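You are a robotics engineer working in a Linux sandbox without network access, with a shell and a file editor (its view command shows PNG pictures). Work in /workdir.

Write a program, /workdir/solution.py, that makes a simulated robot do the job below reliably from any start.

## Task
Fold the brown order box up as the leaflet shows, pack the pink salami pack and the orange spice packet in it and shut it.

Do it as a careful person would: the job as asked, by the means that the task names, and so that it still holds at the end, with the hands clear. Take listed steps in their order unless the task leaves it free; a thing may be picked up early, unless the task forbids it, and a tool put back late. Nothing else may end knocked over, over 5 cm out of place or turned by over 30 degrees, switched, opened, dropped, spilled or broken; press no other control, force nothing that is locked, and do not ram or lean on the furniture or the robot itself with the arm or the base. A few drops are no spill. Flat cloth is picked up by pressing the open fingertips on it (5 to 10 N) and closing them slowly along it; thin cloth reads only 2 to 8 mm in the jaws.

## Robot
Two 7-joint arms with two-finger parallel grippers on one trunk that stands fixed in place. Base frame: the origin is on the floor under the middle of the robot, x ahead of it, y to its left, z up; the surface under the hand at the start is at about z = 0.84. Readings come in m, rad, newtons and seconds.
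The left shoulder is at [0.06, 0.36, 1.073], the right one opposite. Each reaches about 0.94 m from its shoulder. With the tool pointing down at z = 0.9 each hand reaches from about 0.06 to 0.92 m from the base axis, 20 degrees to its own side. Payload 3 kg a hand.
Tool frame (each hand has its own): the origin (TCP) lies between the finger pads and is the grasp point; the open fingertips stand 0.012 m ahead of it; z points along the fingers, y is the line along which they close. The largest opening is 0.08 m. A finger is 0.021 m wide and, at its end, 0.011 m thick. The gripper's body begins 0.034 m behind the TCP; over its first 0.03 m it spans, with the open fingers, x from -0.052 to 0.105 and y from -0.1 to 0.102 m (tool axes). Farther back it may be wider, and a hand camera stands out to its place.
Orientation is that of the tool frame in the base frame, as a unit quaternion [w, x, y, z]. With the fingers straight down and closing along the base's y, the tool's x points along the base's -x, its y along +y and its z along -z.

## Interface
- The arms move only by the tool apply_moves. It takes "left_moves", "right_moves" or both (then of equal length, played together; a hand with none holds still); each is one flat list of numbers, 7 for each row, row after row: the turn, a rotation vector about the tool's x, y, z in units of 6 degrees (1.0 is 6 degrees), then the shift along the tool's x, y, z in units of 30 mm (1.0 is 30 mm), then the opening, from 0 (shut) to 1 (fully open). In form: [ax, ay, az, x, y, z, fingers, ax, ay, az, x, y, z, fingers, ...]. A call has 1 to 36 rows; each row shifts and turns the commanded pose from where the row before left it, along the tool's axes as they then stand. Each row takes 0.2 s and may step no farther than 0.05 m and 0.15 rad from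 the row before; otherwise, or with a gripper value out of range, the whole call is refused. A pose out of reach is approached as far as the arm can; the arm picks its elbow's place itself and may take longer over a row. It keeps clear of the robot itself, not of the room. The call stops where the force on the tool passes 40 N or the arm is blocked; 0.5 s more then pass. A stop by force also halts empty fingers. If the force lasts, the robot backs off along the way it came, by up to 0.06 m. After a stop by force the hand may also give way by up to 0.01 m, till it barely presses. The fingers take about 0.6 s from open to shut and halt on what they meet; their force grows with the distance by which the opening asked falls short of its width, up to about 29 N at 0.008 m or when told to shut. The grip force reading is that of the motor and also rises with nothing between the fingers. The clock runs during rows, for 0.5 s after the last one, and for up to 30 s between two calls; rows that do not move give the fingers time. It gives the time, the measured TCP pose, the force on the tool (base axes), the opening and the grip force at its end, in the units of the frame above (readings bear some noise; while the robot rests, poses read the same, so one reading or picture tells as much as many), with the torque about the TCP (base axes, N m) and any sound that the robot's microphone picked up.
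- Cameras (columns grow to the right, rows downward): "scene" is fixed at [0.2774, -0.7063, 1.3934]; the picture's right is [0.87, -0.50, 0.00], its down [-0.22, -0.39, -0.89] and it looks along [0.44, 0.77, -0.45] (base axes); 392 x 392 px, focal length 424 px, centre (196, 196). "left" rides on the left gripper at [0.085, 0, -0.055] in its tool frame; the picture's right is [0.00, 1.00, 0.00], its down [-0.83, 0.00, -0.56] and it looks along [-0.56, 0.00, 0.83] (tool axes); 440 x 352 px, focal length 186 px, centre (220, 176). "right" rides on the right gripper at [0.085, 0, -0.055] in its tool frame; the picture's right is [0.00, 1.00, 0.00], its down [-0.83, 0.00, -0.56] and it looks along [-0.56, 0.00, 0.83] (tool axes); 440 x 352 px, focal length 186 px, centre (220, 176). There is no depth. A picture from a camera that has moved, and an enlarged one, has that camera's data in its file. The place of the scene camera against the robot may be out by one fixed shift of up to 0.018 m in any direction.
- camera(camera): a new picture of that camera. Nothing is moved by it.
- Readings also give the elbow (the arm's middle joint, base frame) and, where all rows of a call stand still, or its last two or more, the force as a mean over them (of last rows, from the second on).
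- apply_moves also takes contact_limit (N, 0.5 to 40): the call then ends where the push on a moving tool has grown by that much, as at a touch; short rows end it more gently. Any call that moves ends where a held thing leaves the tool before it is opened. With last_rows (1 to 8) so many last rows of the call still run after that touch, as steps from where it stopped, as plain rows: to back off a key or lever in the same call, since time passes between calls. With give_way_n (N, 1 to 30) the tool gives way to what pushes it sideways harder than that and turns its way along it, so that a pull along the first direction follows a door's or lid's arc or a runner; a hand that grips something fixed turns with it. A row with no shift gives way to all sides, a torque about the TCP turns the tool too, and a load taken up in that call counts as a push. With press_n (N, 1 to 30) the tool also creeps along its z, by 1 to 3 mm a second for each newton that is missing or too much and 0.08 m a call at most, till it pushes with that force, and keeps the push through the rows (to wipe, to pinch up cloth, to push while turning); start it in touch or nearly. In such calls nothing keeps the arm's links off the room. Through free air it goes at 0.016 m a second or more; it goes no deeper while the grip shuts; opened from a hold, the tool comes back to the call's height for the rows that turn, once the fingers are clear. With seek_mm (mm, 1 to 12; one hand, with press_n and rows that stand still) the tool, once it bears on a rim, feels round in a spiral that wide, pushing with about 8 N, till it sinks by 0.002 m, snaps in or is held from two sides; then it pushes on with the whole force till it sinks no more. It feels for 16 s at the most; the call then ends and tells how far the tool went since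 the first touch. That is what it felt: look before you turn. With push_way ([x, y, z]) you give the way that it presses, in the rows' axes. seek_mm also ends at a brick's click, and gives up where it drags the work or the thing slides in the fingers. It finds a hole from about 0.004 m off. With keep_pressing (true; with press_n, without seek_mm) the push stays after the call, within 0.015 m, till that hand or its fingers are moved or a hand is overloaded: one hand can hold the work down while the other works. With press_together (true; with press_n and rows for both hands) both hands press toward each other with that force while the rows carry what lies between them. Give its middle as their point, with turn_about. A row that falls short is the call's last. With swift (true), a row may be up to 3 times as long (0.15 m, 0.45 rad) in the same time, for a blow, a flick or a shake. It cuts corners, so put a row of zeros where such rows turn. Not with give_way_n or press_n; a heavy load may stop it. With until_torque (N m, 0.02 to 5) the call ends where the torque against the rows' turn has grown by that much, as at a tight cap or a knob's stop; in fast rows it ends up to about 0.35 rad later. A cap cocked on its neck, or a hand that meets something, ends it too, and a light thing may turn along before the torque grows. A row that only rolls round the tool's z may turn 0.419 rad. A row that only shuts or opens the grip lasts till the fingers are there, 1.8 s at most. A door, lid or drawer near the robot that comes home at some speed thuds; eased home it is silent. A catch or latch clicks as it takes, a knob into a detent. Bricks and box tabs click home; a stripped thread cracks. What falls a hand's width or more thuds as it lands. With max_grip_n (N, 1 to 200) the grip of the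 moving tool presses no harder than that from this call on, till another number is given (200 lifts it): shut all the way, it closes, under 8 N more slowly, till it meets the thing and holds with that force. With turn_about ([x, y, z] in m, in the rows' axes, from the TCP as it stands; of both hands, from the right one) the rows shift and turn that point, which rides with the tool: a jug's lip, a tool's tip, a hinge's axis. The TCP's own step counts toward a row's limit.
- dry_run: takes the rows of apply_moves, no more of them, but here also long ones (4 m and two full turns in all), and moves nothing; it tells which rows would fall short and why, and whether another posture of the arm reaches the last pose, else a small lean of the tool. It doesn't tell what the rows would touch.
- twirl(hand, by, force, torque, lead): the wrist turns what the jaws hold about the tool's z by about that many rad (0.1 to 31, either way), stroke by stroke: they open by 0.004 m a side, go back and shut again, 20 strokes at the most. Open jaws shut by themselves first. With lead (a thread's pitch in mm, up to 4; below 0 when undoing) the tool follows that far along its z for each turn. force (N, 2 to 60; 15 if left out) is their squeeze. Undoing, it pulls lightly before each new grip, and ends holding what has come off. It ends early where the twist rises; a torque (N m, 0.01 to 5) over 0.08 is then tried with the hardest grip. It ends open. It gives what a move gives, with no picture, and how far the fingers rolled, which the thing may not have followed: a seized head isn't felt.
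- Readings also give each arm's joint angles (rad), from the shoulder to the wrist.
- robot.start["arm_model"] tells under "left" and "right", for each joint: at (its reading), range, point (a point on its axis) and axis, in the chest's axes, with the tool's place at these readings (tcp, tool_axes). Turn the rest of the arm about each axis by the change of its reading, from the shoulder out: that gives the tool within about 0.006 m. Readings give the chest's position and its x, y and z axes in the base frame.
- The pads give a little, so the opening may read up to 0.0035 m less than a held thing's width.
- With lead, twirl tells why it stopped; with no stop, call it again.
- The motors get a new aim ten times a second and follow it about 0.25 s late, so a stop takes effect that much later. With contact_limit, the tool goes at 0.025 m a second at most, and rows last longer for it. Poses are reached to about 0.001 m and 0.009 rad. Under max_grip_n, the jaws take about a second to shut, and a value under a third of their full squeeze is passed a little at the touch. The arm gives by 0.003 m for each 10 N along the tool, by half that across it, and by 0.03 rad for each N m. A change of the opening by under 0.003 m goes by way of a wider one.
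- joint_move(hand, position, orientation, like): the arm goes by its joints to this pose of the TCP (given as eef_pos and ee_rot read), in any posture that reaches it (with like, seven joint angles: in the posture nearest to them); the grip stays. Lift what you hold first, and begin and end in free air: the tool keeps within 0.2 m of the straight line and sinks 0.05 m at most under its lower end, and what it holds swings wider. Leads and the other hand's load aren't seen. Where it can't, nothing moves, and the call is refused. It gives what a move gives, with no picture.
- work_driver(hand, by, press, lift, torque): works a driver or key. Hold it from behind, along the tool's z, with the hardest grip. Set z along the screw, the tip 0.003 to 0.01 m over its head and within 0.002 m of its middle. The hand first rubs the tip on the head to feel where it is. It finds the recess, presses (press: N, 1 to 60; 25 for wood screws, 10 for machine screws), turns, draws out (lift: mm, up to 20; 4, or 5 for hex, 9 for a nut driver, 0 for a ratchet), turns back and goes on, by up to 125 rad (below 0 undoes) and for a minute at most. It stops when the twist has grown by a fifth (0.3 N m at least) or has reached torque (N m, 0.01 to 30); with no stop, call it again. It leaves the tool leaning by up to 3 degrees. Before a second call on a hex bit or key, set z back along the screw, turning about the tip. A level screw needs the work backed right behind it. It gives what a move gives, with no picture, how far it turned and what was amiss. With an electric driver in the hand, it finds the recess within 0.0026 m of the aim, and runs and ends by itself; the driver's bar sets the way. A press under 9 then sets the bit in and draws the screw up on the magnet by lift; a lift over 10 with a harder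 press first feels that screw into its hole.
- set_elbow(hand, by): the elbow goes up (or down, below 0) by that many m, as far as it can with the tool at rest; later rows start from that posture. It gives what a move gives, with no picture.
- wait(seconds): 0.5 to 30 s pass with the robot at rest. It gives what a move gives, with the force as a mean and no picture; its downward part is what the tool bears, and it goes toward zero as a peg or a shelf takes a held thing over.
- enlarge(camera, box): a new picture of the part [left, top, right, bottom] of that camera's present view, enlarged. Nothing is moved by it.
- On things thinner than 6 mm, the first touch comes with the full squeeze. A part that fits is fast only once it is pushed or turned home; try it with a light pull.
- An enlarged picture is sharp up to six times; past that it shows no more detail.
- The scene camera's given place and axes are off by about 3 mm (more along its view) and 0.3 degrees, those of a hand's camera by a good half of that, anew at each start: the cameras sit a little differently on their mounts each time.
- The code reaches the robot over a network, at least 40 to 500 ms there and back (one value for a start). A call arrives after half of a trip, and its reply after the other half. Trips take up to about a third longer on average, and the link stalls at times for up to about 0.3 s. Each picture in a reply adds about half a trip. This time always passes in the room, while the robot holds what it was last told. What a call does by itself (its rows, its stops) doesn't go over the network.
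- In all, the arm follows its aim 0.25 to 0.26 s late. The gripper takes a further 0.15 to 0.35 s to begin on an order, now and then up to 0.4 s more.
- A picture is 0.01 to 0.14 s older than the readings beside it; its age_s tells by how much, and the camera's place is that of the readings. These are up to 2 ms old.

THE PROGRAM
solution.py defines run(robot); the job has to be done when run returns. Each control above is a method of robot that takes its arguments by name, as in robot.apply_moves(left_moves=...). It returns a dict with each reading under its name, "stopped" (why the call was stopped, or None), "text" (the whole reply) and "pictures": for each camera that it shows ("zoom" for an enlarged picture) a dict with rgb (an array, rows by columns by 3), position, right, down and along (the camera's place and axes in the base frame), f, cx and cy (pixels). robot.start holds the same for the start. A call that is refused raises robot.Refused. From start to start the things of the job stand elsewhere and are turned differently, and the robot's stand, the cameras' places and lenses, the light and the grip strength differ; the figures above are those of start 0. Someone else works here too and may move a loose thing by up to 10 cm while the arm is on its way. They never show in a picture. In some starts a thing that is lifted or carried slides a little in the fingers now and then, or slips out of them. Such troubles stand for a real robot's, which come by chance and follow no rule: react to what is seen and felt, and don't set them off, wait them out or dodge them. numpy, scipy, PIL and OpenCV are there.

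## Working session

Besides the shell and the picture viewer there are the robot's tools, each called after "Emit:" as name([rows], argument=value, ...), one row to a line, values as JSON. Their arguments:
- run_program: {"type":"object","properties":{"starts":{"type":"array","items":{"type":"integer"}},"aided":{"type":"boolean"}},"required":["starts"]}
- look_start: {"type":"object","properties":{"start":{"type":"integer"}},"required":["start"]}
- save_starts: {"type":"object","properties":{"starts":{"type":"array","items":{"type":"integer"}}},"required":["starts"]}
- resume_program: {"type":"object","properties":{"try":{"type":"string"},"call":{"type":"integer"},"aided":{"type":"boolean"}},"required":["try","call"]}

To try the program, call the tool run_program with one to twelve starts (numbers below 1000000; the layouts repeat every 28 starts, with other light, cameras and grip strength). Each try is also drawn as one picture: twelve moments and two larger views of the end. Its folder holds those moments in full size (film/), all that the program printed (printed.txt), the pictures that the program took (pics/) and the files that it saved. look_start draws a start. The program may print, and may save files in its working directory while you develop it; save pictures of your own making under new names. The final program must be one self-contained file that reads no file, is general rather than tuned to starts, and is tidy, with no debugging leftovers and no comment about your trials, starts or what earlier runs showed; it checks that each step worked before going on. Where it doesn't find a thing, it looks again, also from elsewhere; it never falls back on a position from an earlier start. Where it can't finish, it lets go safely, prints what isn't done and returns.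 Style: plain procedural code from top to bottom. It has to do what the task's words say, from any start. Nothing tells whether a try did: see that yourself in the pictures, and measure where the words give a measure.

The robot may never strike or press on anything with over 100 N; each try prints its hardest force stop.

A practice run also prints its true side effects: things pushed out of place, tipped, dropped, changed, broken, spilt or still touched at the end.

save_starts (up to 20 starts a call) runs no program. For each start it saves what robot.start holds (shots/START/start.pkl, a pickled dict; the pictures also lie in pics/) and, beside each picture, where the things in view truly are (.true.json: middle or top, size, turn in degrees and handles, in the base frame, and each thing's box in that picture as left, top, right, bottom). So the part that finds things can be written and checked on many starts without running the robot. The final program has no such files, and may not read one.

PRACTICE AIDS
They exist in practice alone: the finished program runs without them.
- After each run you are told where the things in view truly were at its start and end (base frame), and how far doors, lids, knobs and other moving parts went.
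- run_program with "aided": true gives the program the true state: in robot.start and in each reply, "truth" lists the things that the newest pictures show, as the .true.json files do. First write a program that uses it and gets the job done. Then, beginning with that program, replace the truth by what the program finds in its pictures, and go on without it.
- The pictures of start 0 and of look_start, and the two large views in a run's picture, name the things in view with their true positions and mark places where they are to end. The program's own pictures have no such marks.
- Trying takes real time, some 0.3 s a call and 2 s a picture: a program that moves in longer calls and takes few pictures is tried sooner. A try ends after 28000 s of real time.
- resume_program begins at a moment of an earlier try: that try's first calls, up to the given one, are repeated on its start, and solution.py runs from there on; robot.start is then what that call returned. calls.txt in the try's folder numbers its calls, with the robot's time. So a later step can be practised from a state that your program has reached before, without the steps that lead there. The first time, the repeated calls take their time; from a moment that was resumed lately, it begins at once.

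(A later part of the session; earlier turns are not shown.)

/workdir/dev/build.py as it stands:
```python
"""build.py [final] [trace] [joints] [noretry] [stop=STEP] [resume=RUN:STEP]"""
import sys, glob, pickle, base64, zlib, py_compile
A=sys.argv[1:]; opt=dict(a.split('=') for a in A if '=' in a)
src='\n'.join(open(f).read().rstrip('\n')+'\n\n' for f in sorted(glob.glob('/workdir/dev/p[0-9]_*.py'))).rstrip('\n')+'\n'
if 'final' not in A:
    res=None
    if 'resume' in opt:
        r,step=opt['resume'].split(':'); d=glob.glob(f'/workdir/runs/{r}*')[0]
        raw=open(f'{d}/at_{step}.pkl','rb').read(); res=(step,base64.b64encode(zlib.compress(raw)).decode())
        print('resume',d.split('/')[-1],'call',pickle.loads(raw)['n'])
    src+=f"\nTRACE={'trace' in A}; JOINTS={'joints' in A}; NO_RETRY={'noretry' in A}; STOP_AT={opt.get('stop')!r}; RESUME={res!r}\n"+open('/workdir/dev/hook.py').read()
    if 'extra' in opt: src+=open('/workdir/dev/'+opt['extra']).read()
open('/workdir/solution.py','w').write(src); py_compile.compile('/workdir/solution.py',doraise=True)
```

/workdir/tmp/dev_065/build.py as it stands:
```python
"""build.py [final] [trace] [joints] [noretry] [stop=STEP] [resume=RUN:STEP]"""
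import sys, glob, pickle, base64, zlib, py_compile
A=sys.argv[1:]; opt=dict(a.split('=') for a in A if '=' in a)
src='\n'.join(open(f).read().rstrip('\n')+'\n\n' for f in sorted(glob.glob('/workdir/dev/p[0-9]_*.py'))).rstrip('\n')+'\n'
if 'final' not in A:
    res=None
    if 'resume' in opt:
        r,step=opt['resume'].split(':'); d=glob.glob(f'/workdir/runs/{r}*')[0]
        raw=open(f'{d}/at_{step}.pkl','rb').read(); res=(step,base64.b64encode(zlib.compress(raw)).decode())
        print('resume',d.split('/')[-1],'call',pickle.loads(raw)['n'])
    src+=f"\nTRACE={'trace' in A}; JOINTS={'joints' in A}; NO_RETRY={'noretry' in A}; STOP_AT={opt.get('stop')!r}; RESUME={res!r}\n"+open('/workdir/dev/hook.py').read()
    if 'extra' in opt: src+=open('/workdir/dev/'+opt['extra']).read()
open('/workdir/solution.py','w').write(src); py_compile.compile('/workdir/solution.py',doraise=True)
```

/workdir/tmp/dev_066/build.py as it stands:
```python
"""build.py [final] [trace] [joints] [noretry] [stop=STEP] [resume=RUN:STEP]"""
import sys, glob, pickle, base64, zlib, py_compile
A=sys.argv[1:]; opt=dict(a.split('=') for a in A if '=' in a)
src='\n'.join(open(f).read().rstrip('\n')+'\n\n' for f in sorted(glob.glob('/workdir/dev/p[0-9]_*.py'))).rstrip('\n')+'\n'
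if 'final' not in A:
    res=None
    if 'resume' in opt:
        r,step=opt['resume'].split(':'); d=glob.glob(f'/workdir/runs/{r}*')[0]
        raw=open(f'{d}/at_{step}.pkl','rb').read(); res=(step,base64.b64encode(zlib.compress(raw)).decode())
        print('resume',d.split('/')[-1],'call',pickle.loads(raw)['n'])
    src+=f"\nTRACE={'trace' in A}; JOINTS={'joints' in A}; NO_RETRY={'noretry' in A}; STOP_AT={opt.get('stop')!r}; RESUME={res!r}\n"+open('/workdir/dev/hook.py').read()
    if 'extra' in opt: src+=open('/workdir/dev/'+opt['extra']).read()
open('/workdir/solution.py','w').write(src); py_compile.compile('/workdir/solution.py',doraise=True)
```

```bash
cd /workdir; cat dev/p5_lid.py
```

```text
# ---------------------------------------------------------------- the lid's flaps

def lid_point(elevation, u, radius, inward=0):
    """A point of the lid's plane for a lid that rises at `elevation` from straight back."""
    return lid_hinge(state['back wall']) + rot_x(elevation) @ [u, radius, inward]


def fold_wing(robot, side):
    """Raise the lid by its wing, pinch the wing and turn it in, then smooth it down onto the lid."""
    def under(u, v, z, opening=80):
        return put([side * u, v, z], tool(90 - 90 * side, 45), opening, (0, -side * opening / 2, 12))

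    def pinched(elevation, angle, opening=0):
        axes = rot_x(elevation) @ rot_y(-side * angle)
        point = lid_point(elevation, side * 77, 53) + axes @ [side * 37, 0, 0]
        return put(point, axes @ rot_x(-90) @ tool(90 - 90 * side, 52), opening, (0, 0, 0))

    def smoothing(elevation, angle, distance, opening=56):
        point = lid_point(elevation, side * 77, 48) + rot_x(elevation) @ rot_y(-side * angle) @ [side * distance, 0, -1.5]
        return put(point, rot_y(side * 22) @ tool(-90 + side * 12, 15), opening, (0, -side * opening / 2, 12))

    low = lid_point(lid_elevation(), 0, 67) - 30 * UP
    high = lid_hinge(state['back wall']) + [0, 18, 44]
    move(robot, side, under(170, low[1], low[2] + 90), under(150, low[1], low[2] + 10), step=40)
    move(robot, side, under(112, *low[1:]), step=15)
    move(robot, side, *[under(112 - 8 * t, low[1] + (high[1] - low[1]) * t, low[2] + (high[2] - low[2]) * sin(90 * t), 80 - 48 * t)
                        for t in np.linspace(0, 1, 9)[1:]])
    move(robot, side, pinched(72, 0, 24), step=10)
    pinch(robot, side, 'wing')
    move(robot, side, *[pinched(np.interp(t, (0, 0.4, 1), (72, 48, 55)), 90 * t) for t in np.linspace(0, 1, 17)[1:]], swing=8)
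    grip(robot, side, 12)
    move(robot, side, smoothing(48, 90, 30, 24), smoothing(40, 105, 32), smoothing(28, 125, 36), step=6)
    move(robot, side, smoothing(15, 145, 40), smoothing(7, 163, 41), step=6, slack=40)
    move(robot, side, smoothing(12, 150, 38), smoothing(25, 120, 35), smoothing(32, 85, 35), step=4)
    move(robot, side, smoothing(35, 75, 40), smoothing(35, 80, 80))
    move(robot, side, shifted(side, [side * 80, -30, 80]))


def fold_tuck(robot):
    """Raise the lid, pinch the tuck and fold it in while the lid goes back again."""
    axes = tool(180, 20)

    def behind(elevation, radius, opening=80, gap=0):
        return put(lid_point(elevation, -30, radius) + [0, gap + 1.5, 0], axes, opening, (0, opening / 2, 0))

    def pinched(elevation, angle, opening=0):
        point = lid_point(elevation, -30, 89.7) + rot_x(elevation + angle) @ [0, 44, 0]
        return put(point, rot_x(elevation + angle - 90) @ axes, opening, (0, 0, 0))

    now = lid_elevation()
    move(robot, LEFT, behind(now + 22, 200), behind(now + 4, 172), behind(now - 6, 144, gap=10), step=40)
    move(robot, LEFT, *[behind(e, np.interp(e, (now, 80), (138, 132)), np.interp(e, (45, 80), (80, 24)))
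                        for e in np.linspace(now - 6, 78, 11)])
    move(robot, LEFT, pinched(78, 3, 24), step=10)
    pinch(robot, LEFT, 'tuck')
    move(robot, LEFT, *[pinched(78 - 73 * t, 3 + 107 * t) for t in np.linspace(0, 1, 16)[1:]])
    move(robot, LEFT, *[pinched(5 + 25 * t, 110 - 50 * t) for t in np.linspace(0, 1, 11)[1:]])
    grip(robot, LEFT, 30)
    move(robot, LEFT, backed_off(aim[LEFT], 50))


def prepare_right_wing(robot):
    take_side_wall(robot, LEFT)
    look(robot, [RIGHT])
    if state['wing', RIGHT] < 60:
        fold_wing(robot, RIGHT)
    release(robot, LEFT, 24)
    look(robot, BOTH, {('wing', RIGHT): 97})
    require(state['wing', RIGHT] > 60, 'the right wing does not stay folded')


def prepare_left_wing(robot):
    take_side_wall(robot, RIGHT)
    look(robot, [LEFT])
    if state['wing', LEFT] < 60:
        fold_wing(robot, LEFT)
    look(robot, [LEFT], {('wing', LEFT): 97})
    require(state['wing', LEFT] > 60, 'the left wing does not stay folded')


def prepare_tuck(robot):
    take_side_wall(robot, RIGHT)
    if state['tuck'] < 35:
        fold_tuck(robot)
    release(robot, RIGHT, 24)
    look(robot, BOTH, {'tuck': 55})
    require(state['tuck'] > 35, 'the tuck does not stay folded')


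# ---------------------------------------------------------------- packing

def grasp_pose(middle, direction, height, opening):
    """The right hand across a packet, leaning so that the finger on the side of the tray's rim is the higher one."""
    axes = tool((direction - 20) % 180 - 160)
    outward = (middle - rot_z(scene['bearing'])[:2, :2] @ scene['tray']) @ axes[:2, 1]
    return np.array([*middle, scene['height'] + height]), axes @ rot_x(np.clip(-outward / 4, -5, 5)), opening


def pick_up(robot, name):
    length, width = PACKETS[name]
    found = search_packet(robot, name)
    for _ in range(4):
        move(robot, RIGHT, grasp_pose(*found, PACKET_TOP + 100, 80), step=40)
        closer = find_packet(take_view(robot, RIGHT), name, length, width) or search_packet(robot, name)
        moved, found = np.linalg.norm(closer[0] - found[0]), closer
        if moved < 10:
            break
    scene[name] = found[0]
    move(robot, RIGHT, grasp_pose(*found, PACKET_TOP + 100, 80), grasp_pose(*found, PACKET_TOP + 22, width + 14), step=20)
    touched = move(robot, RIGHT, grasp_pose(*found, PACKET_TOP + 2, width + 14), contact_limit=10)
    require(not touched, f'the fingers did not get down beside the {name}')
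    grip(robot, RIGHT, 0, max_grip_n=25)
    require(abs(reading[RIGHT]['opening'] - width) < 7, f'the right hand did not get hold of the {name}')


def lies_in_box(robot, name, top):
    """Whether a packet is seen lying in the box, with its top that high."""
    view = take_view(robot, RIGHT, view_pose(box_origin(), state['yaw'], 30, 330))
    return any(np.all(np.abs(to_box(unproject(view, pixels, top))[:, :2]) < [88, 52]) for pixels in blobs(view[name], 200))


def pack(robot, name, floor):
    """Lay a packet lengthwise into the box, on what lies `floor` above the counter there."""
    width = PACKETS[name][1]
    if (name, 'lifted') in done and lies_in_box(robot, name, floor + 18):
        return
    pick_up(robot, name)
    done.add((name, 'lifted'))
    move(robot, RIGHT, backed_off(aim[RIGHT], 0, 85), step=15)
    look(robot, [LEFT])
    middle = (state['front wall'] - state['back wall']) / 2 + 4
    axes = rot_x(7) @ tool(0)
    move(robot, RIGHT, put([190, -15, 95], axes), put([0, middle - 8, 95], axes), step=20)
    require(reading[RIGHT]['opening'] > width - 7, f'the {name} slipped out of the hand')
    move(robot, RIGHT, put([0, middle, 46], axes), step=8)
    grip(robot, RIGHT, width + 6, max_grip_n=200)
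    move(robot, RIGHT, backed_off(aim[RIGHT], 60), step=15)
    require(lies_in_box(robot, name, floor + 18), f'the {name} does not lie in the box')


def pack_salami(robot):
    pack(robot, 'salami pack', 3)


def pack_spice(robot):
    pack(robot, 'spice packet', 21)


# ---------------------------------------------------------------- shutting

def hold_wall_top(robot):
    """Hold the box down with the right fingertips, clear of the lid's way."""
    def fingers(u, z):
        return put([u, -6, z], tool(0, 35), 56, (3, 0, 12))

    move(robot, RIGHT, fingers(150, 130), fingers(90, 80), step=40)
    move(robot, RIGHT, fingers(90, 66), step=10)
    bear_down(robot, RIGHT, 30)


def leave_wall_top(robot):
    ease_off(robot, RIGHT)
    move(robot, RIGHT, shifted(RIGHT, [0, 0, 12]), shifted(RIGHT, [70, 0, 90]))


def tuck_point(back_wall, elevation, angle, distance):
    """A point on the outer face of the tuck, at a distance from its crease."""
    return (lid_hinge(back_wall) + rot_x(elevation) @ [-22, 89.7, 0]
            + rot_x(elevation + angle) @ [0, distance, -CARD / 2])


def push_lid_over(robot):
    """Push the lid over with the far finger, which only ever slides outward on the tuck, since inward it would jam."""
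    wall, now, tuck = min(state['back wall'], 85), lid_elevation(), state['tuck']

    def finger(elevation, gap=0, rise=0):
        point = tuck_point(wall, elevation, tuck + 6, np.interp(elevation - now, (0, 30, 110), (18, 26, 32)))
        return put(point + [0, gap, rise], tool(180), 80, (0, 40, 12))

    gap = 14 + max(0, 36 * cos(now + tuck))
    move(robot, LEFT, finger(now, gap, 70), step=40)
    move(robot, LEFT, finger(now, gap), step=20)
    for first, last in ((now, (now + 125) / 2), ((now + 125) / 2, 125), (125, 162), (162, 105)):
        move(robot, LEFT, *[finger(elevation) for elevation in np.linspace(first, last, int(abs(last - first) / 4) + 2)])
    move(robot, LEFT, finger(105, 0, 40))


def bring_lid_over(robot):
    """Fold the lid forward, far enough that it stays there."""
    look(robot, BOTH)
    if lid_elevation() < 105:
        hold_wall_top(robot)
        push_lid_over(robot)
        leave_wall_top(robot)
        look(robot, BOTH, {'lid': 38, 'tuck': 48})
    require(lid_elevation() > 105, 'the lid does not stay forward')


def guide_tuck_in(robot):
    """Bend the tuck under with the near finger, and lower it behind the front wall."""
    def finger(*stage, gap=0):
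        point = tuck_point(*stage) + rot_x(stage[1] + stage[2]) @ [0, 0, -gap]
        return put(point, rot_x(6) @ tool(180), 80, (0, -40, 12))

    wall, now, tuck = state['back wall'], lid_elevation(), state['tuck']
    move(robot, LEFT, backed_off(finger(wall, now, tuck, 38, gap=40), 30), finger(wall, now, tuck, 38, gap=12), step=30)
    move(robot, LEFT, finger(wall, (now + 136) / 2, 75, 37), finger(wall, 136, 92, 36), finger(83, 136, 100, 36),
         finger(81, 138, 106, 35), step=5)
    move(robot, LEFT, finger(81, 146, 106, 35), finger(81, 152, 104, 34), finger(82, 156, 102, 32), step=4)


def lid_press_pose(elevation, radius, opening=80):
    """The far finger on the lid; once that is down, the near one stands before the front wall."""
    point = lid_hinge(82) + rot_x(elevation) @ [-22, radius, -CARD / 2]
    return put(point, rot_x(6) @ tool(180), opening, (0, opening / 2, 12))


def sink_tuck(robot):
    """Draw the lid down with the far finger while the near one keeps the tuck behind the front wall."""
    start, end = aim[LEFT][0], lid_press_pose(160, 35, 62)
    for opening in (76.4, 72.8, 69.2, 65.6, 62):
        move(robot, LEFT, (end[0] + (start - end[0]) * (opening - 62) / 18, end[1], opening))
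    move(robot, LEFT, *[lid_press_pose(160, 35, opening) for opening in (66, 71, 76, 80, 80, 80)])


def press_lid_down(robot):
    """Press the lid shut, and squeeze: that draws the back wall upright and pushes the front wall upright."""
    move(robot, LEFT, *[lid_press_pose(160 + 18 * t, 35 + 3 * t) for t in np.linspace(0, 1, 6)], step=6)
    push_till_felt(robot, LEFT, 12, -UP)
    place, axes, _ = shifted(LEFT, [0, 2, 0])
    push(robot, LEFT, 12, -UP, *[(place, axes, opening) for opening in (74, 68, 62, 56, 50, 50, 50, 50)])
    move(robot, LEFT, shifted(LEFT, [0, -2, 8]), step=3)
    move(robot, LEFT, shifted(LEFT, [0, -4, 60]))


def shut_lid(robot):
    hold_wall_top(robot)
    if lid_elevation() < 143:
        guide_tuck_in(robot)
        sink_tuck(robot)
    else:
        move(robot, LEFT, backed_off(lid_press_pose(160, 35), 70), backed_off(lid_press_pose(160, 35), 20), step=40)
    press_lid_down(robot)
    leave_wall_top(robot)
    look(robot, BOTH, {'back wall': 88, 'lid': 92, 'tuck': 88}, height=110)
    require(lid_elevation() > 171, 'the lid does not stay shut')


# ---------------------------------------------------------------- the job

def let_go(robot):
    """Open both hands and take them clear, each to its own side, the higher one first."""
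    for hand in sorted(BOTH, key=lambda hand: -reading[hand]['place'][2]):
        try:
            ease_off(robot, hand)
            grip(robot, hand, min(80, reading[hand]['opening'] + 16), max_grip_n=200)
            place, axes, opening = backed_off(aim[hand], 50)
            aside = max(0, 200 - hand * (state['y'] - place[1]))
            clear = place + [0, -hand * aside, max(0, scene['height'] + 220 - place[2])]
            move(robot, hand, (place, axes, opening), (clear, axes, opening), step=20, slack=150)
        except (Failed, robot.Refused) as trouble:
            print(f'while letting go: {trouble}')


def attempt(robot, step):
    """Do a step; where it fails, let go, look again and try anew."""
    for tries in range(3):
        try:
            if tries and step not in (survey, lay_blank_ready):
                look(robot, BOTH)
            step(robot)
            return True
        except (Failed, robot.Refused) as trouble:
            print(f'{step.__name__}: {trouble}')
            let_go(robot)
    return False


STEPS = [survey, lay_blank_ready, calibrate, raise_back_wall, fold_front_wall, build_right_side, open_lid_wide,
         build_left_side, prepare_right_wing, prepare_left_wing, prepare_tuck, pack_salami, pack_spice,
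         bring_lid_over, shut_lid]


def begin(robot):
    note(robot.start)
    scene.update(height=840., bearing=0.)
    state.update(dict.fromkeys(CREASES, 0), x=0., y=0., yaw=0., blur=0.)
    state.update({('mount', hand, k): 0. for hand in BOTH for k in range(6)})
    for hand in BOTH:
        aim[hand] = (reading[hand]['place'], reading[hand]['axes'], 80)


def run(robot):
    begin(robot)
    for number, step in enumerate(STEPS):
        if not attempt(robot, step):
            print('Not done:', ', '.join(left.__name__.replace('_', ' ') for left in STEPS[number:]))
            return
    print('The box is folded, packed and shut.')
```

```bash
cd /workdir; cat dev/hook.py; cat dev/sum.sh dev/sec.sh dev/tl.sh dev/lid.sh; timeout 500 python3 dev/kin.py 503 -268 73 | tail -30
```

```text
# ================= dev hook =================
import pickle, base64, sys, time, traceback, zlib
np.set_printoptions(precision=1, suppress=True, linewidth=220)
TR = {}
DEV = dict(n=0, fits=0, t0=time.time(), clock=0)
def log(*a):
    with open('log.txt', 'a') as f: print(*a, file=f)
def short(name):
    if isinstance(name, str): return {'front wall': 'FW', 'back wall': 'BW', 'lid': 'L', 'tuck': 'TF'}.get(name, name)
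    return 'LR'[name[1] > 0] + {'front ear': 'FE', 'back ear': 'BE', 'wing': 'W', 'outer wall': 'OW', 'wall top': 'WT', 'inner wall': 'IW'}[name[0]]
def true_name(name):
    if isinstance(name, str): return {'tuck': 'tuck flap'}.get(name, name)
    return NAME[name[1]] + ' ' + {'wing': 'lid wing'}.get(name[0], name[0])
def true_state():
    out = {}
    b = TR.get('brown order box')
    if b and not b.get('old'):
        c = np.array(b['centre'][:2]) * 1000; a = b['yaw']; P = [c]
        for n, l in {'front wall': (0, -46.4), 'back wall': (0, 46.4), 'left outer wall': (-88.3, 0), 'right outer wall': (88.3, 0)}.items():
            if n in TR and not TR[n].get('old'): P.append(np.array(TR[n]['pivot'][:2]) * 1000 - rot_z(a)[:2, :2] @ l)
        c = np.mean(P, 0); out.update(x=c[0], y=c[1], yaw=a, tilt=b.get('tilt'))
    for name in CREASES:
        t = TR.get(true_name(name))
        if t and not t.get('old') and 'now' in t: out[name] = t['now']
    return out
def angles_text(s, skip_done=True):
    return ' '.join(f'{short(n)}={s[n]:.0f}' for n in CREASES if n in s and abs(s[n]) > 0.9 and not (skip_done and n in done and abs(s[n] - 90) < 4))
def true_text():
    s = true_state(); text = angles_text(s)
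    if 'x' in s:
        d = to_box(np.array([s['x'], s['y'], 840]))
        text += f" | box {d[0]:.0f},{d[1]:.0f},{(s['yaw'] - state['yaw'] + 180) % 360 - 180:.0f}" + (f" tilt {s['tilt']}" if s['tilt'] else '')
    for n in ('pink salami pack', 'orange spice packet'):
        if n in TR and not TR[n].get('old'):
            d = to_box(np.array(TR[n]['centre']) * 1000)
            if abs(d[0]) < 150 and abs(d[1]) < 150: text += f" | {n.split()[1]} {d} {(TR[n]['yaw'] - state['yaw'] + 90) % 180 - 90:.0f} t{TR[n].get('tilt')}"
    return text
class Proxy:
    def __init__(self, robot):
        self.robot, self.start, self.Refused = robot, robot.start, robot.Refused
        self.take(robot.start)
    def take(self, r):
        if 'truth' in r:
            tt = r['truth']; tt = tt['things'] if isinstance(tt, dict) else tt
            for t in TR.values(): t['old'] = True
            for t in tt: TR[t['name'].replace('brown order box ', '')] = dict(t)
        DEV['clock'] = r.get('clock') or DEV['clock']
    def peek(self):
        if 'truth' in self.start:
            DEV['n'] += 1; self.take(self.robot.camera(camera='scene'))
    def __getattr__(self, method):
        def call(**k):
            try: r = getattr(self.robot, method)(**k)
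            except self.Refused as e:
                DEV['n'] += 1; log('  REFUSED', method, str(e)[:300]); raise
            DEV['n'] += 1; self.take(r)
            if method in ('apply_moves', 'joint_move'):
                hand = LEFT if 'left_moves' in k or k.get('hand') == 'left' else RIGHT
                n = DEV['n']
                if TRACE: self.peek()
                f = [s for s in traceback.extract_stack() if s.name not in ('call', 'move', 'push', 'grip', 'push_till_felt', 'sink_to')][-1]
                q = r[NAME[hand] + '_ee_rot']; axes = Rotation.from_quat([q[1], q[2], q[3], q[0]]).as_matrix()
                tip = to_box(np.array(r[NAME[hand] + '_eef_pos']) * 1000 + 12 * axes[:, 2])
                F = np.array(r.get(NAME[hand] + '_mean force', r[NAME[hand] + '_ft_force'])) @ rot_z(state['yaw'])
                ex = [l.replace("hand out of reach, approached as far as the arm can", "OOR")[:170] for l in r['text'].split('\n') if l.strip() and not l.startswith(('left_', 'right_', 'chest', 'clock', 'taken')) and 'force on the tool changed' not in l and 'times;' not in l and 'stops so far' not in l and 'joints allow' not in l]
                log(f" {n} {f.name}:{f.lineno} {NAME[hand][0].upper()} {tip[0]:.0f},{tip[1]:.0f},{tip[2]:.1f} F{F[0]:.0f},{F[1]:.0f},{F[2]:.0f} w{r[NAME[hand] + '_gripper_width'] * 1000:.1f}",
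                    ('q' + ','.join(f'{x:.1f}' for x in r[NAME[hand] + '_joint angles'])) if JOINTS else '', '|', true_text() if TRACE else '', *(['!!', ex] if ex else []))
            return r
        return call
_make_view = make_view
def make_view(picture, hand):
    view = _make_view(picture, hand)
    view['raw'] = {k: (np.array(picture[k]) if k != 'rgb' else np.array(picture['rgb'], np.uint8)) for k in ('rgb', 'position', 'right', 'down', 'along', 'f', 'cx', 'cy')}
    return view
_fit_box = fit_box
def fit_box(views, *args, **kw):
    DEV['fits'] += 1; before = dict(state); DEV['robot'].peek(); true = true_state(); t0 = time.time()
    try: _fit_box(views, *args, **kw)
    finally:
        pickle.dump(dict(views=[(v['raw'], v['hand']) for v in views], args=args, kw=kw, before=before, after=dict(state), true=true, scene=dict(scene), done=set(done), step=DEV.get('step'), reading=dict(reading)),
                    open(f"fit{DEV['fits']:03d}.pkl", 'wb'))
        err = ''
        if 'x' in true: err = f"err {state['x'] - true['x']:.1f},{state['y'] - true['y']:.1f},{(state['yaw'] - true['yaw'] + 180) % 360 - 180:.1f} "
        err += ' '.join(f'{short(n)}{state[n] - true[n]:+.0f}' for n in CREASES if n in true and abs(state[n] - true[n]) > 2.5 and n not in done)
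        log(f" FIT{DEV['fits']} {''.join(NAME[v['hand']][0] for v in views)} {state['x']:.0f},{state['y']:.0f},{state['yaw']:.1f} {angles_text(state)} cov{covered(views):.2f} mis{mismatch(views, state):.2f} {time.time() - t0:.1f}s || {err}")
_attempt = attempt
def attempt(robot, step):
    DEV['step'] = step.__name__
    log(f"== {step.__name__} call {DEV['n']} t={DEV['clock']} real {time.time() - DEV['t0']:.0f}s")
    pickle.dump(dict(state=state, scene=scene, aim=aim, done=done, sounds=sounds, reading=reading, n=DEV['n'], fits=DEV['fits']), open(f'at_{step.__name__}.pkl', 'wb'))
    if step.__name__ == STOP_AT: return False
    ok = _attempt(robot, step)
    if step.__name__ in ('survey', 'calibrate'):
        log('  scene', {k: np.round(v, 1).tolist() for k, v in scene.items()}, 'mount', np.round([state['mount', h, k] for h in BOTH for k in range(6)], 2).tolist(), 'blur %.2f' % state['blur'])
    return ok
_print = print
def print(*a, **k):
    if not k: log('PRINT', *a)
    _print(*a, **k)
_let_go = let_go
def let_go(robot):
    if NO_RETRY: raise SystemExit
    _let_go(robot)
_run = run
_begin = begin
def begin(robot):
    _begin(robot)
    if RESUME:
        saved = pickle.loads(zlib.decompress(base64.b64decode(RESUME[1])))
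        state.update(saved['state']); scene.update(saved['scene']); aim.update(saved['aim']); done.update(saved['done']); sounds.extend(saved['sounds'])
        for h in BOTH:
            if h not in reading: reading[h] = saved['reading'][h]
        DEV.update(n=saved['n'], fits=saved['fits'])
        STEPS[:] = STEPS[[s.__name__ for s in STEPS].index(RESUME[0]):]
def run(robot):
    DEV['robot'] = proxy = Proxy(robot)
    if RESUME and 'left_eef_pos' not in robot.start:
        saved = pickle.loads(zlib.decompress(base64.b64decode(RESUME[1]))); reading.update(saved['reading'])
    try: _run(proxy)
    except SystemExit: pass
    except Exception:
        log(traceback.format_exc()); raise
    log(f"== end call {DEV['n']} t={DEV['clock']} real {time.time() - DEV['t0']:.0f}s")
# sum.sh RUN : summary of each start of a run
for d in /workdir/runs/$(printf %03d $1)_*; do echo "#### $(basename $d)"; grep -E "^==|PRINT|!!|REFUSED|Error|FIT${2}" $d/log.txt | sed -E 's/ q[-0-9.,]+ / /; s/ cov[0-9.]+ mis/ m/; s/ [0-9.]+s \|\|/ ||/' | cut -c1-${3:-200}; done
# sec.sh RUN START FROM TO [q] : log lines of calls FROM..TO (joints only with q)
awk -v a=$3 -v b=$4 '{ if ($1 ~ /^[0-9]+$/) n=$1+0; if (n>=a && n<=b) print }' /workdir/runs/$(printf %03d $1)_start$2/log.txt | sed -E "s/the force on the tool passed its limit/FORCE/; s/\(the readings are from after the stop\)//; s/; the commanded pose.*//; s/ cov[0-9.]+ mis/ m/; s/ [0-9.]+s \|\|/ ||/; s/ \| box -?0,-?0,-?0$//; $([ -z "$5" ] && echo 's/ q[-0-9.,]+ / /')" | cut -c1-210
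# tl.sh RUN START N [skip]: tail of a log
tail -n ${3:-12} /workdir/runs/$(printf %03d $1)_start$2/log.txt | sed -E 's/the force on the tool passed its limit/FORCE/; s/\(the readings are.*//' | cut -c1-${4:-190}
# lid.sh RUN START PATTERN : filtered log from bring_lid_over on
awk '/== bring_lid/{f=1} f{print}' runs/$(printf %03d $1)_start$2/log.txt | sed -E 's/the force on the tool passed its limit/FORCE/; s/\(the readings are from after the stop\)//; s/; the commanded pose.*//; s/ \| (salami|spice).*t[0-9.None]+ ?//; s/ cov[0-9.]+ mis/ m/; s/ [LR]W=(8[89]|9[0-9]|100)//g; s/guide_tuck_in/g/; s/press_lid_down/p/; s/push_lid_over/o/; s/ [0-9.]+s \|\|/ ||/; s/ +\|/ |/g' | grep -E "$3" | cut -c1-170
ready [565. 180. -52.] work [578. 180. -90.] [578. 180. -90.]
build_left_side fold_front_ear l err 0 j4 2.39 j6 0.53 (18, 'body', 'block') leaf 182
build_left_side raise_side l err 0 j4 2.35 j6 0.65 (20, 'body', 'block') leaf 185
build_left_side roll_side l err 0 j4 1.95 j6 0.58 (5, 'body', 'block') leaf 162
build_left_side click_home l err 0 j4 2.35 j6 0.58 (13, 'body', 'block') leaf 167
build_left_side ease_off l err 0 j4 2.35 j6 0.56 (13, 'body', 'block') leaf 167
build_left_side seat_side_wall l err 0 j4 2.35 j6 0.56 (12, 'body', 'block') leaf 167
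build_left_side release l err 0 j4 2.33 j6 0.56 (13, 'body', 'block') leaf 167
build_left_side ease_off r err 0 j4 2.00 j6 0.30 (19, 'body', 'block') leaf 148
build_left_side release r err 0 j4 2.00 j6 0.30 (19, 'body', 'block') leaf 148
prepare_right_wing fold_wing r err 0 j4 1.48 j6 0.39 (17, 'body', 'cam') leaf 36
prepare_left_wing fold_wing l err 0 j4 1.82 j6 0.42 (18, 'cam', 'body') leaf 114
```

```bash
cd /workdir; python3 dev/build.py trace joints extra=x_end.py; cp solution.py tmp/dev_067
```

```text
(no output)
```

Emit:
run_program(starts=[3,11,12,15,18,19,20,24,27,25,10,9], aided=true)

```text
start 3: the program ran to its end; ended at 1008 s after 744 calls; force stops 0; side effects: none; picture: runs/067_start3/film.png
truly, at the start (base frame, m): brown order box middle [0.714, 0.318, 0.841], turned -63.0 degrees; pink salami pack middle [0.625, -0.047, 0.853], turned -176.0 degrees; brown order box inside top [0.717, 0.32, 0.843], turned -63.0 degrees; orange spice packet middle [0.62, -0.129, 0.852], turned 175.0 degrees; brown order box left front ear middle [0.599, 0.377, 0.841], turned to -0.0 degrees (shut 90.0, open 0.0); small steel tray middle [0.625, -0.087, 0.846], turned -180.0 degrees; brown order box front wall middle [0.645, 0.283, 0.841], turned to 0.0 degrees (shut 90.0, open 0.0); brown order box left outer wall middle [0.66, 0.424, 0.841], turned to -0.0 degrees (shut 90.0, open 0.0); brown order box left wall top middle [0.644, 0.454, 0.841], turned to -0.0 degrees (shut 90.0, open 0.0); brown order box left inner wall middle [0.63, 0.483, 0.841], turned to -0.0 degrees (shut 90.0, open 0.0); order box leaflet middle [0.877, -0.115, 0.973], turned -90.0 degrees; brown order box left back ear middle [0.733, 0.446, 0.841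], turned to 0.0 degrees (shut 90.0, open 0.0); brown order box right front ear middle [0.694, 0.19, 0.841], turned to -0.0 degrees (shut 90.0, open 0.0); brown order box back wall middle [0.782, 0.353, 0.841], turned to -0.0 degrees (shut 90.0, open 0.0); brown order box right outer wall middle [0.768, 0.212, 0.841], turned to -0.0 degrees (shut 90.0, open 0.0); brown order box left lid wing middle [0.804, 0.475, 0.841], turned to 0.0 degrees (shut 90.0, open 0.0)
truly, at the end (base frame, m): brown order box middle [0.579, 0.177, 0.841], turned -88.0 degrees; pink salami pack middle [0.625, -0.047, 0.853], turned -176.0 degrees; brown order box inside top [0.583, 0.177, 0.843], turned -88.0 degrees; orange spice packet middle [0.62, -0.129, 0.852], turned 175.0 degrees; brown order box left lid wing middle [0.649, 0.255, 0.948], turned to 93.8 degrees (shut 90.0, open 0.0); brown order box right wall top middle [0.582, 0.092, 0.903], turned to 90.4 degrees (shut 90.0, open 0.0); brown order box right lid wing middle [0.655, 0.104, 0.948], turned to 92.9 degrees (shut 90.0, open 0.0); brown order box left wall top middle [0.576, 0.262, 0.902], turned to 91.7 degrees (shut 90.0, open 0.0); brown order box tuck flap middle [0.722, 0.183, 0.977], turned to -0.9 degrees (shut 90.0, open 0.0); brown order box right front ear middle [0.555, 0.091, 0.871], turned to 89.3 degrees (shut 90.0, open 0.0); brown order box left back ear middle [0.606, 0.263, 0.873], turned to 89.3 degrees (shut 90.0, open 0.0); brown order box right outer wall middle [0.583, 0.089, 0.872], turned to 89.5 degrees (shut 90.0, open 0.0); brown order box right inner wall middle [0.582, 0.096, 0.873], turned to 88.9 degrees (shut 90.0, open 0.0); brown order box left outer wall middle [0.576, 0.266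, 0.872], turned to 89.5 degrees (shut 90.0, open 0.0); brown order box right back ear middle [0.612, 0.093, 0.873], turned to 89.3 degrees (shut 90.0, open 0.0); brown order box left inner wall middle [0.576, 0.259, 0.873], turned to 87.7 degrees (shut 90.0, open 0.0)
truly, parts that move: brown order box left front ear turns from 90 (shut) to 0 (open) degrees: -0 at the start, -28.2 to 165.5 on the way, 89.4 at the end; brown order box front wall turns from 90 (shut) to 0 (open) degrees: 0 at the start, -0.3 to 150.4 on the way, 87.7 at the end; brown order box left outer wall turns from 90 (shut) to 0 (open) degrees: -0 at the start, -1.5 to 90.4 on the way, 89.5 at the end; brown order box left wall top turns from 90 (shut) to 0 (open) degrees: -0 at the start, -0 to 94.3 on the way, 91.7 at the end; brown order box left inner wall turns from 90 (shut) to 0 (open) degrees: -0 at the start, -0 to 111.7 on the way, 87.7 at the end; brown order box left back ear turns from 90 (shut) to 0 (open) degrees: 0 at the start, -4.1 to 164.5 on the way, 89.3 at the end; brown order box right front ear turns from 90 (shut) to 0 (open) degrees: -0 at the start, -28.2 to 161.8 on the way, 89.3 at the end; brown order box back wall turns from 90 (shut) to 0 (open) degrees: -0 at the start, -0 to 138.4 on the way, 83.5 at the end
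prepare_left_wing: the left wing does not stay folded
prepare_left_wing: the left hand did not get hold of the wing
prepare_left_wing: the left hand did not get hold of the wing
Not done: prepare left wing, prepare tuck, pack salami, pack spice, bring lid over, shut lid

start 11: the program ran to its end; ended at 747 s after 723 calls; force stops 0; side effects: none; picture: runs/067_start11/film.png
truly, at the start (base frame, m): brown order box middle [0.644, 0.262, 0.841], turned -44.0 degrees; pink salami pack middle [0.632, -0.29, 0.853], turned -3.0 degrees; brown order box inside top [0.647, 0.265, 0.843], turned -44.0 degrees; orange spice packet middle [0.647, -0.209, 0.852], turned -12.0 degrees; brown order box front wall middle [0.591, 0.207, 0.841], turned to 0.0 degrees (shut 90.0, open 0.0); brown order box left front ear middle [0.516, 0.281, 0.841], turned to -0.0 degrees (shut 90.0, open 0.0); brown order box left outer wall middle [0.559, 0.345, 0.841], turned to -0.0 degrees (shut 90.0, open 0.0); brown order box back wall middle [0.698, 0.318, 0.841], turned to -0.0 degrees (shut 90.0, open 0.0); brown order box left wall top middle [0.534, 0.368, 0.841], turned to -0.0 degrees (shut 90.0, open 0.0); brown order box left back ear middle [0.621, 0.389, 0.841], turned to 0.0 degrees (shut 90.0, open 0.0); brown order box right front ear middle [0.667, 0.135, 0.841], turned to -0.0 degrees (shut 90.0, open 0.0); brown order box left inner wall middle [0.51, 0.391, 0.841], turned to -0.0 degrees (shut 90.0, open 0.0); brown order box right outer wall middle [0.73, 0.179, 0.841], turned to -0.0 degrees (shut 90.0, open 0.0); brown order box right back ear middle [0.772, 0.243, 0.841], turned to 0.0 degrees (shut 90.0, open 0.0); brown order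 box lid middle [0.75, 0.372, 0.841], turned to -0.0 degrees (shut 90.0, open 0.0); brown order box left lid wing middle [0.678, 0.44, 0.841], turned to 0.0 degrees (shut 90.0, open 0.0)
truly, at the end (base frame, m): brown order box middle [0.595, 0.183, 0.841], turned -92.0 degrees; pink salami pack middle [0.66, -0.268, 0.853], turned -4.0 degrees; brown order box inside top [0.599, 0.183, 0.843], turned -92.0 degrees; orange spice packet middle [0.649, -0.194, 0.852], turned -11.0 degrees; small steel tray middle [0.637, -0.25, 0.846], turned -7.0 degrees; order box leaflet middle [0.854, -0.163, 0.973], turned -86.0 degrees; brown order box left lid wing middle [0.669, 0.257, 0.948], turned to 92.1 degrees (shut 90.0, open 0.0); brown order box tuck flap middle [0.715, 0.18, 0.99], turned to 46.3 degrees (shut 90.0, open 0.0); brown order box left wall top middle [0.597, 0.268, 0.903], turned to 90.0 degrees (shut 90.0, open 0.0); brown order box lid middle [0.682, 0.181, 0.933], turned to -38.7 degrees (shut 90.0, open 0.0); brown order box right lid wing middle [0.665, 0.104, 0.948], turned to 90.8 degrees (shut 90.0, open 0.0); brown order box left back ear middle [0.628, 0.267, 0.873], turned to 89.3 degrees (shut 90.0, open 0.0); brown order box left outer wall middle [0.597, 0.272, 0.872], turned to 89.5 degrees (shut 90.0, open 0.0); brown order box left inner wall middle [0.597, 0.264, 0.873], turned to 89.3 degrees (shut 90.0, open 0.0); lid middle [1.04, -0.27, 0.946], turned -90.0 degrees; brown order box right wall top middle [0.592, 0.098, 0.903], turned to 89.1 degrees (shut 90.0, open 0.0)
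truly, parts that move: brown order box front wall turns from 90 (shut) to 0 (open) degrees: 0 at the start, -0.5 to 148.7 on the way, 87.5 at the end; brown order box left front ear turns from 90 (shut) to 0 (open) degrees: -0 at the start, -24.2 to 165.3 on the way, 89.3 at the end; brown order box left outer wall turns from 90 (shut) to 0 (open) degrees: -0 at the start, -1.4 to 90.4 on the way, 89.5 at the end; brown order box back wall turns from 90 (shut) to 0 (open) degrees: -0 at the start, -0 to 137.9 on the way, 82 at the end; brown order box left wall top turns from 90 (shut) to 0 (open) degrees: -0 at the start, -0.1 to 91.6 on the way, 90 at the end; brown order box left back ear turns from 90 (shut) to 0 (open) degrees: 0 at the start, -2.9 to 162.9 on the way, 89.3 at the end; brown order box right front ear turns from 90 (shut) to 0 (open) degrees: -0 at the start, -24.2 to 167.3 on the way, 89.4 at the end; brown order box left inner wall turns from 90 (shut) to 0 (open) degrees: -0 at the start, -0.1 to 111.3 on the way, 89.3 at the end
pack_salami: the fingers did not get down beside the salami pack
pack_salami: the fingers did not get down beside the salami pack
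pack_salami: the fingers did not get down beside the salami pack
Not done: pack salami, pack spice, bring lid over, shut lid

start 12: the program ran to its end; ended at 896 s after 826 calls; force stops 0; side effects: none; picture: runs/067_start12/film.png
truly, at the start (base frame, m): brown order box middle [0.65, 0.339, 0.841], turned -83.0 degrees; pink salami pack middle [0.689, -0.166, 0.853], turned 79.0 degrees; brown order box inside top [0.654, 0.339, 0.843], turned -83.0 degrees; orange spice packet middle [0.611, -0.14, 0.852], turned 70.0 degrees; brown order box front wall middle [0.574, 0.329, 0.841], turned to 0.0 degrees (shut 90.0, open 0.0); brown order box left front ear middle [0.563, 0.434, 0.841], turned to -0.0 degrees (shut 90.0, open 0.0); brown order box right front ear middle [0.588, 0.225, 0.841], turned to -0.0 degrees (shut 90.0, open 0.0); small steel tray middle [0.65, -0.156, 0.846], turned 75.0 degrees; brown order box left outer wall middle [0.636, 0.457, 0.841], turned to -0.0 degrees (shut 90.0, open 0.0); brown order box right outer wall middle [0.665, 0.22, 0.841], turned to -0.0 degrees (shut 90.0, open 0.0); brown order box left wall top middle [0.632, 0.49, 0.841], turned to -0.0 degrees (shut 90.0, open 0.0); brown order box right wall top middle [0.669, 0.187, 0.841], turned to -0.0 degrees (shut 90.0, open 0.0); brown order box left inner wall middle [0.628, 0.523, 0.841], turned to -0.0 degrees (shut 90.0, open 0.0); brown order box right inner wall middle [0.673, 0.154, 0.841], turned to -0.0 degrees (shut 90.0, open 0.0); brown order box back wall middle [0.727, 0.348, 0.841], turned to -0.0 degrees (shut 90.0, open 0.0)
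truly, at the end (base frame, m): brown order box middle [0.589, 0.194, 0.841], turned -91.0 degrees; brown order box right wall top middle [0.587, 0.109, 0.903], turned to 89.1 degrees (shut 90.0, open 0.0); brown order box left wall top middle [0.591, 0.279, 0.903], turned to 89.4 degrees (shut 90.0, open 0.0); brown order box right outer wall middle [0.587, 0.105, 0.872], turned to 89.5 degrees (shut 90.0, open 0.0); brown order box left outer wall middle [0.591, 0.283, 0.872], turned to 89.5 degrees (shut 90.0, open 0.0); brown order box right inner wall middle [0.587, 0.113, 0.873], turned to 90.2 degrees (shut 90.0, open 0.0); brown order box left inner wall middle [0.591, 0.275, 0.873], turned to 89.9 degrees (shut 90.0, open 0.0); brown order box lid middle [0.59, 0.194, 0.9], turned to 92.1 degrees (shut 90.0, open 0.0); small steel tray middle [0.65, -0.156, 0.846], turned 75.0 degrees; brown order box front wall middle [0.543, 0.195, 0.872], turned to 89.7 degrees (shut 90.0, open 0.0); order box leaflet middle [0.877, -0.115, 0.973], turned -90.0 degrees
truly, parts that move: brown order box front wall turns from 90 (shut) to 0 (open) degrees: 0 at the start, -0.6 to 148.7 on the way, 89.7 at the end; brown order box left front ear turns from 90 (shut) to 0 (open) degrees: -0 at the start, -24.3 to 167.2 on the way, 89.3 at the end; brown order box right front ear turns from 90 (shut) to 0 (open) degrees: -0 at the start, -24.3 to 164.9 on the way, 89.3 at the end; brown order box left outer wall turns from 90 (shut) to 0 (open) degrees: -0 at the start, -1.4 to 90.4 on the way, 89.5 at the end; brown order box right outer wall turns from 90 (shut) to 0 (open) degrees: -0 at the start, -0.2 to 90.4 on the way, 89.5 at the end; brown order box left wall top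 turns from 90 (shut) to 0 (open) degrees: -0 at the start, -0.1 to 92.3 on the way, 89.4 at the end; brown order box right wall top turns from 90 (shut) to 0 (open) degrees: -0 at the start, -0.1 to 94.1 on the way, 89.1 at the end; brown order box left inner wall turns from 90 (shut) to 0 (open) degrees: -0 at the start, -0.1 to 110.7 on the way, 89.9 at the end
The box is folded, packed and shut.

start 15: the program ran to its end; ended at 789 s after 646 calls; force stops 0; side effects: none; picture: runs/067_start15/film.png
truly, at the start (base frame, m): brown order box middle [0.689, 0.268, 0.841], turned -86.0 degrees; pink salami pack middle [0.697, -0.204, 0.853], turned 84.0 degrees; brown order box inside top [0.693, 0.269, 0.843], turned -86.0 degrees; orange spice packet middle [0.617, -0.184, 0.852], turned 75.0 degrees; small steel tray middle [0.657, -0.197, 0.846], turned 80.0 degrees; brown order box left front ear middle [0.606, 0.368, 0.841], turned to -0.0 degrees (shut 90.0, open 0.0); order box leaflet middle [0.912, -0.104, 0.973], turned -92.0 degrees; brown order box front wall middle [0.612, 0.263, 0.841], turned to 0.0 degrees (shut 90.0, open 0.0); brown order box right inner wall middle [0.701, 0.083, 0.841], turned to -0.0 degrees (shut 90.0, open 0.0); brown order box left outer wall middle [0.681, 0.387, 0.841], turned to -0.0 degrees (shut 90.0, open 0.0); brown order box left wall top middle [0.679, 0.421, 0.841], turned to -0.0 degrees (shut 90.0, open 0.0); brown order box right wall top middle [0.699, 0.116, 0.841], turned to -0.0 degrees (shut 90.0, open 0.0); brown order box left inner wall middle [0.676, 0.454, 0.841], turned to -0.0 degrees (shut 90.0, open 0.0); brown order box right front ear middle [0.621, 0.159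, 0.841], turned to -0.0 degrees (shut 90.0, open 0.0); brown order box right outer wall middle [0.697, 0.15, 0.841], turned to -0.0 degrees (shut 90.0, open 0.0); brown order box left back ear middle [0.757, 0.378, 0.841], turned to 0.0 degrees (shut 90.0, open 0.0)
truly, at the end (base frame, m): brown order box middle [0.616, 0.178, 0.841], turned -94.0 degrees; pink salami pack middle [0.697, -0.204, 0.853], turned 84.0 degrees; brown order box inside top [0.62, 0.178, 0.843], turned -94.0 degrees; brown order box left inner wall middle [0.629, 0.339, 0.879], turned to 49.9 degrees (shut 90.0, open 0.0); brown order box right wall top middle [0.61, 0.093, 0.902], turned to 91.9 degrees (shut 90.0, open 0.0); brown order box left lid wing middle [0.714, 0.27, 0.927], turned to 0.0 degrees (shut 90.0, open 0.0); brown order box right lid wing middle [0.699, 0.072, 0.927], turned to -0.6 degrees (shut 90.0, open 0.0); brown order box right outer wall middle [0.61, 0.09, 0.872], turned to 89.5 degrees (shut 90.0, open 0.0); brown order box left wall top middle [0.628, 0.33, 0.849], turned to 23.3 degrees (shut 90.0, open 0.0); brown order box right inner wall middle [0.61, 0.097, 0.873], turned to 87.4 degrees (shut 90.0, open 0.0); brown order box left front ear middle [0.596, 0.266, 0.871], turned to 86.0 degrees (shut 90.0, open 0.0); brown order box right back ear middle [0.64, 0.091, 0.873], turned to 89.3 degrees (shut 90.0, open 0.0); brown order box left back ear middle [0.653, 0.26, 0.873], turned to 89.9 degrees (shut 90.0, open 0.0); brown order box left outer wall middle [0.626, 0.297, 0.844], turned to 5.1 degrees (shut 90.0, open 0.0); brown order box lid middle [0.707, 0.171, 0.927], turned to -48.9 degrees (shut 90.0, open 0.0); brown order box front wall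 middle [0.569, 0.182, 0.872], turned to 87.9 degrees (shut 90.0, open 0.0)
truly, parts that move: brown order box left front ear turns from 90 (shut) to 0 (open) degrees: -0 at the start, -26 to 162.7 on the way, 86 at the end; brown order box front wall turns from 90 (shut) to 0 (open) degrees: 0 at the start, 0 to 149.3 on the way, 87.9 at the end; brown order box right inner wall turns from 90 (shut) to 0 (open) degrees: -0 at the start, -0 to 110.4 on the way, 87.4 at the end; brown order box left outer wall turns from 90 (shut) to 0 (open) degrees: -0 at the start, -1.4 to 8.6 on the way, 5.1 at the end; brown order box left wall top turns from 90 (shut) to 0 (open) degrees: -0 at the start, -0.1 to 48.9 on the way, 23.3 at the end; brown order box right wall top turns from 90 (shut) to 0 (open) degrees: -0 at the start, -0 to 96.5 on the way, 91.9 at the end; brown order box left inner wall turns from 90 (shut) to 0 (open) degrees: -0 at the start, -0.1 to 91 on the way, 49.9 at the end; brown order box right front ear turns from 90 (shut) to 0 (open) degrees: -0 at the start, -26 to 166.1 on the way, 89.3 at the end
build_left_side: the side wall did not come up
build_left_side: the inner wall did not roll in
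build_left_side: the inner wall did not roll in
Not done: build left side, prepare right wing, prepare left wing, prepare tuck, pack salami, pack spice, bring lid over, shut lid

start 18: the program ran to its end; ended at 1026 s after 620 calls; force stops 2, the hardest at 48 N; side effects: none; picture: runs/067_start18/film.png
truly, at the start (base frame, m): brown order box middle [0.638, 0.327, 0.841], turned -104.0 degrees; pink salami pack middle [0.667, -0.127, 0.853], turned 162.0 degrees; brown order box inside top [0.642, 0.326, 0.843], turned -104.0 degrees; orange spice packet middle [0.632, -0.201, 0.852], turned 153.0 degrees; small steel tray middle [0.652, -0.164, 0.846], turned 158.0 degrees; order box leaflet middle [0.877, -0.115, 0.973], turned -90.0 degrees; brown order box right front ear middle [0.539, 0.244, 0.841], turned to -0.0 degrees (shut 90.0, open 0.0); brown order box front wall middle [0.563, 0.346, 0.841], turned to 0.0 degrees (shut 90.0, open 0.0); brown order box right outer wall middle [0.608, 0.212, 0.841], turned to -0.0 degrees (shut 90.0, open 0.0); brown order box left front ear middle [0.591, 0.448, 0.841], turned to -0.0 degrees (shut 90.0, open 0.0); brown order box right wall top middle [0.6, 0.179, 0.841], turned to -0.0 degrees (shut 90.0, open 0.0); brown order box right inner wall middle [0.592, 0.147, 0.841], turned to -0.0 degrees (shut 90.0, open 0.0); brown order box left outer wall middle [0.667, 0.443, 0.841], turned to -0.0 degrees (shut 90.0, open 0.0); brown order box right back ear middle [0.685, 0.207, 0.841], turned to 0.0 degrees (shut 90.0, open 0.0); brown order box back wall middle [0.712, 0.308, 0.841], turned to -0.0 degrees (shut 90.0, open 0.0); brown order box left wall top middle [0.676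, 0.475, 0.841], turned to -0.0 degrees (shut 90.0, open 0.0)
truly, at the end (base frame, m): brown order box middle [0.592, 0.182, 0.841], turned -90.0 degrees; pink salami pack middle [0.667, -0.127, 0.853], turned 162.0 degrees; brown order box inside top [0.596, 0.182, 0.843], turned -90.0 degrees; orange spice packet middle [0.632, -0.201, 0.852], turned 153.0 degrees; brown order box left inner wall middle [0.592, 0.289, 0.914], turned to 17.7 degrees (shut 90.0, open 0.0); brown order box left wall top middle [0.592, 0.311, 0.889], turned to 67.3 degrees (shut 90.0, open 0.0); brown order box left lid wing middle [0.68, 0.282, 0.927], turned to 0.7 degrees (shut 90.0, open 0.0); brown order box right wall top middle [0.593, 0.097, 0.902], turned to 93.1 degrees (shut 90.0, open 0.0); brown order box left outer wall middle [0.592, 0.291, 0.864], turned to 47.1 degrees (shut 90.0, open 0.0); brown order box right lid wing middle [0.681, 0.084, 0.927], turned to -1.0 degrees (shut 90.0, open 0.0); brown order box left front ear middle [0.564, 0.267, 0.871], turned to 90.0 degrees (shut 90.0, open 0.0); brown order box left back ear middle [0.621, 0.269, 0.872], turned to 85.7 degrees (shut 90.0, open 0.0); brown order box right outer wall middle [0.593, 0.094, 0.872], turned to 89.5 degrees (shut 90.0, open 0.0); brown order box right inner wall middle [0.593, 0.101, 0.872], turned to 86.2 degrees (shut 90.0, open 0.0); brown order box right back ear middle [0.621, 0.097, 0.872], turned to 89.3 degrees (shut 90.0, open 0.0); brown order box lid middle [0.681, 0.183, 0.927], turned to -52.0 degrees (shut 90.0, open 0.0)
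truly, parts that move: brown order box right front ear turns from 90 (shut) to 0 (open) degrees: -0 at the start, -30.8 to 168 on the way, 89.3 at the end; brown order box front wall turns from 90 (shut) to 0 (open) degrees: 0 at the start, -0.6 to 151 on the way, 87.2 at the end; brown order box right outer wall turns from 90 (shut) to 0 (open) degrees: -0 at the start, -0.2 to 90.4 on the way, 89.5 at the end; brown order box left front ear turns from 90 (shut) to 0 (open) degrees: -0 at the start, -30.8 to 164.7 on the way, 90 at the end; brown order box right wall top turns from 90 (shut) to 0 (open) degrees: -0 at the start, -0 to 98.5 on the way, 93.1 at the end; brown order box right inner wall turns from 90 (shut) to 0 (open) degrees: -0 at the start, -0 to 109.9 on the way, 86.2 at the end; brown order box left outer wall turns from 90 (shut) to 0 (open) degrees: -0 at the start, -1.4 to 90.4 on the way, 47.1 at the end; brown order box right back ear turns from 90 (shut) to 0 (open) degrees: 0 at the start, -1.1 to 155.9 on the way, 89.3 at the end
build_left_side: the side wall's tab did not click home
build_left_side: the left hand was stopped: stopped in row 3 (left hand): the force on the tool passed its limit at 48 N (the readings are from after the stop); the commanded pose is now the measured one
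build_left_side: the left hand was stopped: stopped in row 4 (left hand): the force on the tool passed its limit at 46 N (the readings are from after the stop); the commanded pose is now the measured one
Not done: build left side, prepare right wing, prepare left wing, prepare tuck, pack salami, pack spice, bring lid over, shut lid

start 19: the program ran to its end; ended at 1012 s after 940 calls; force stops 1, the hardest at 40 N; side effects: none; picture: runs/067_start19/film.png
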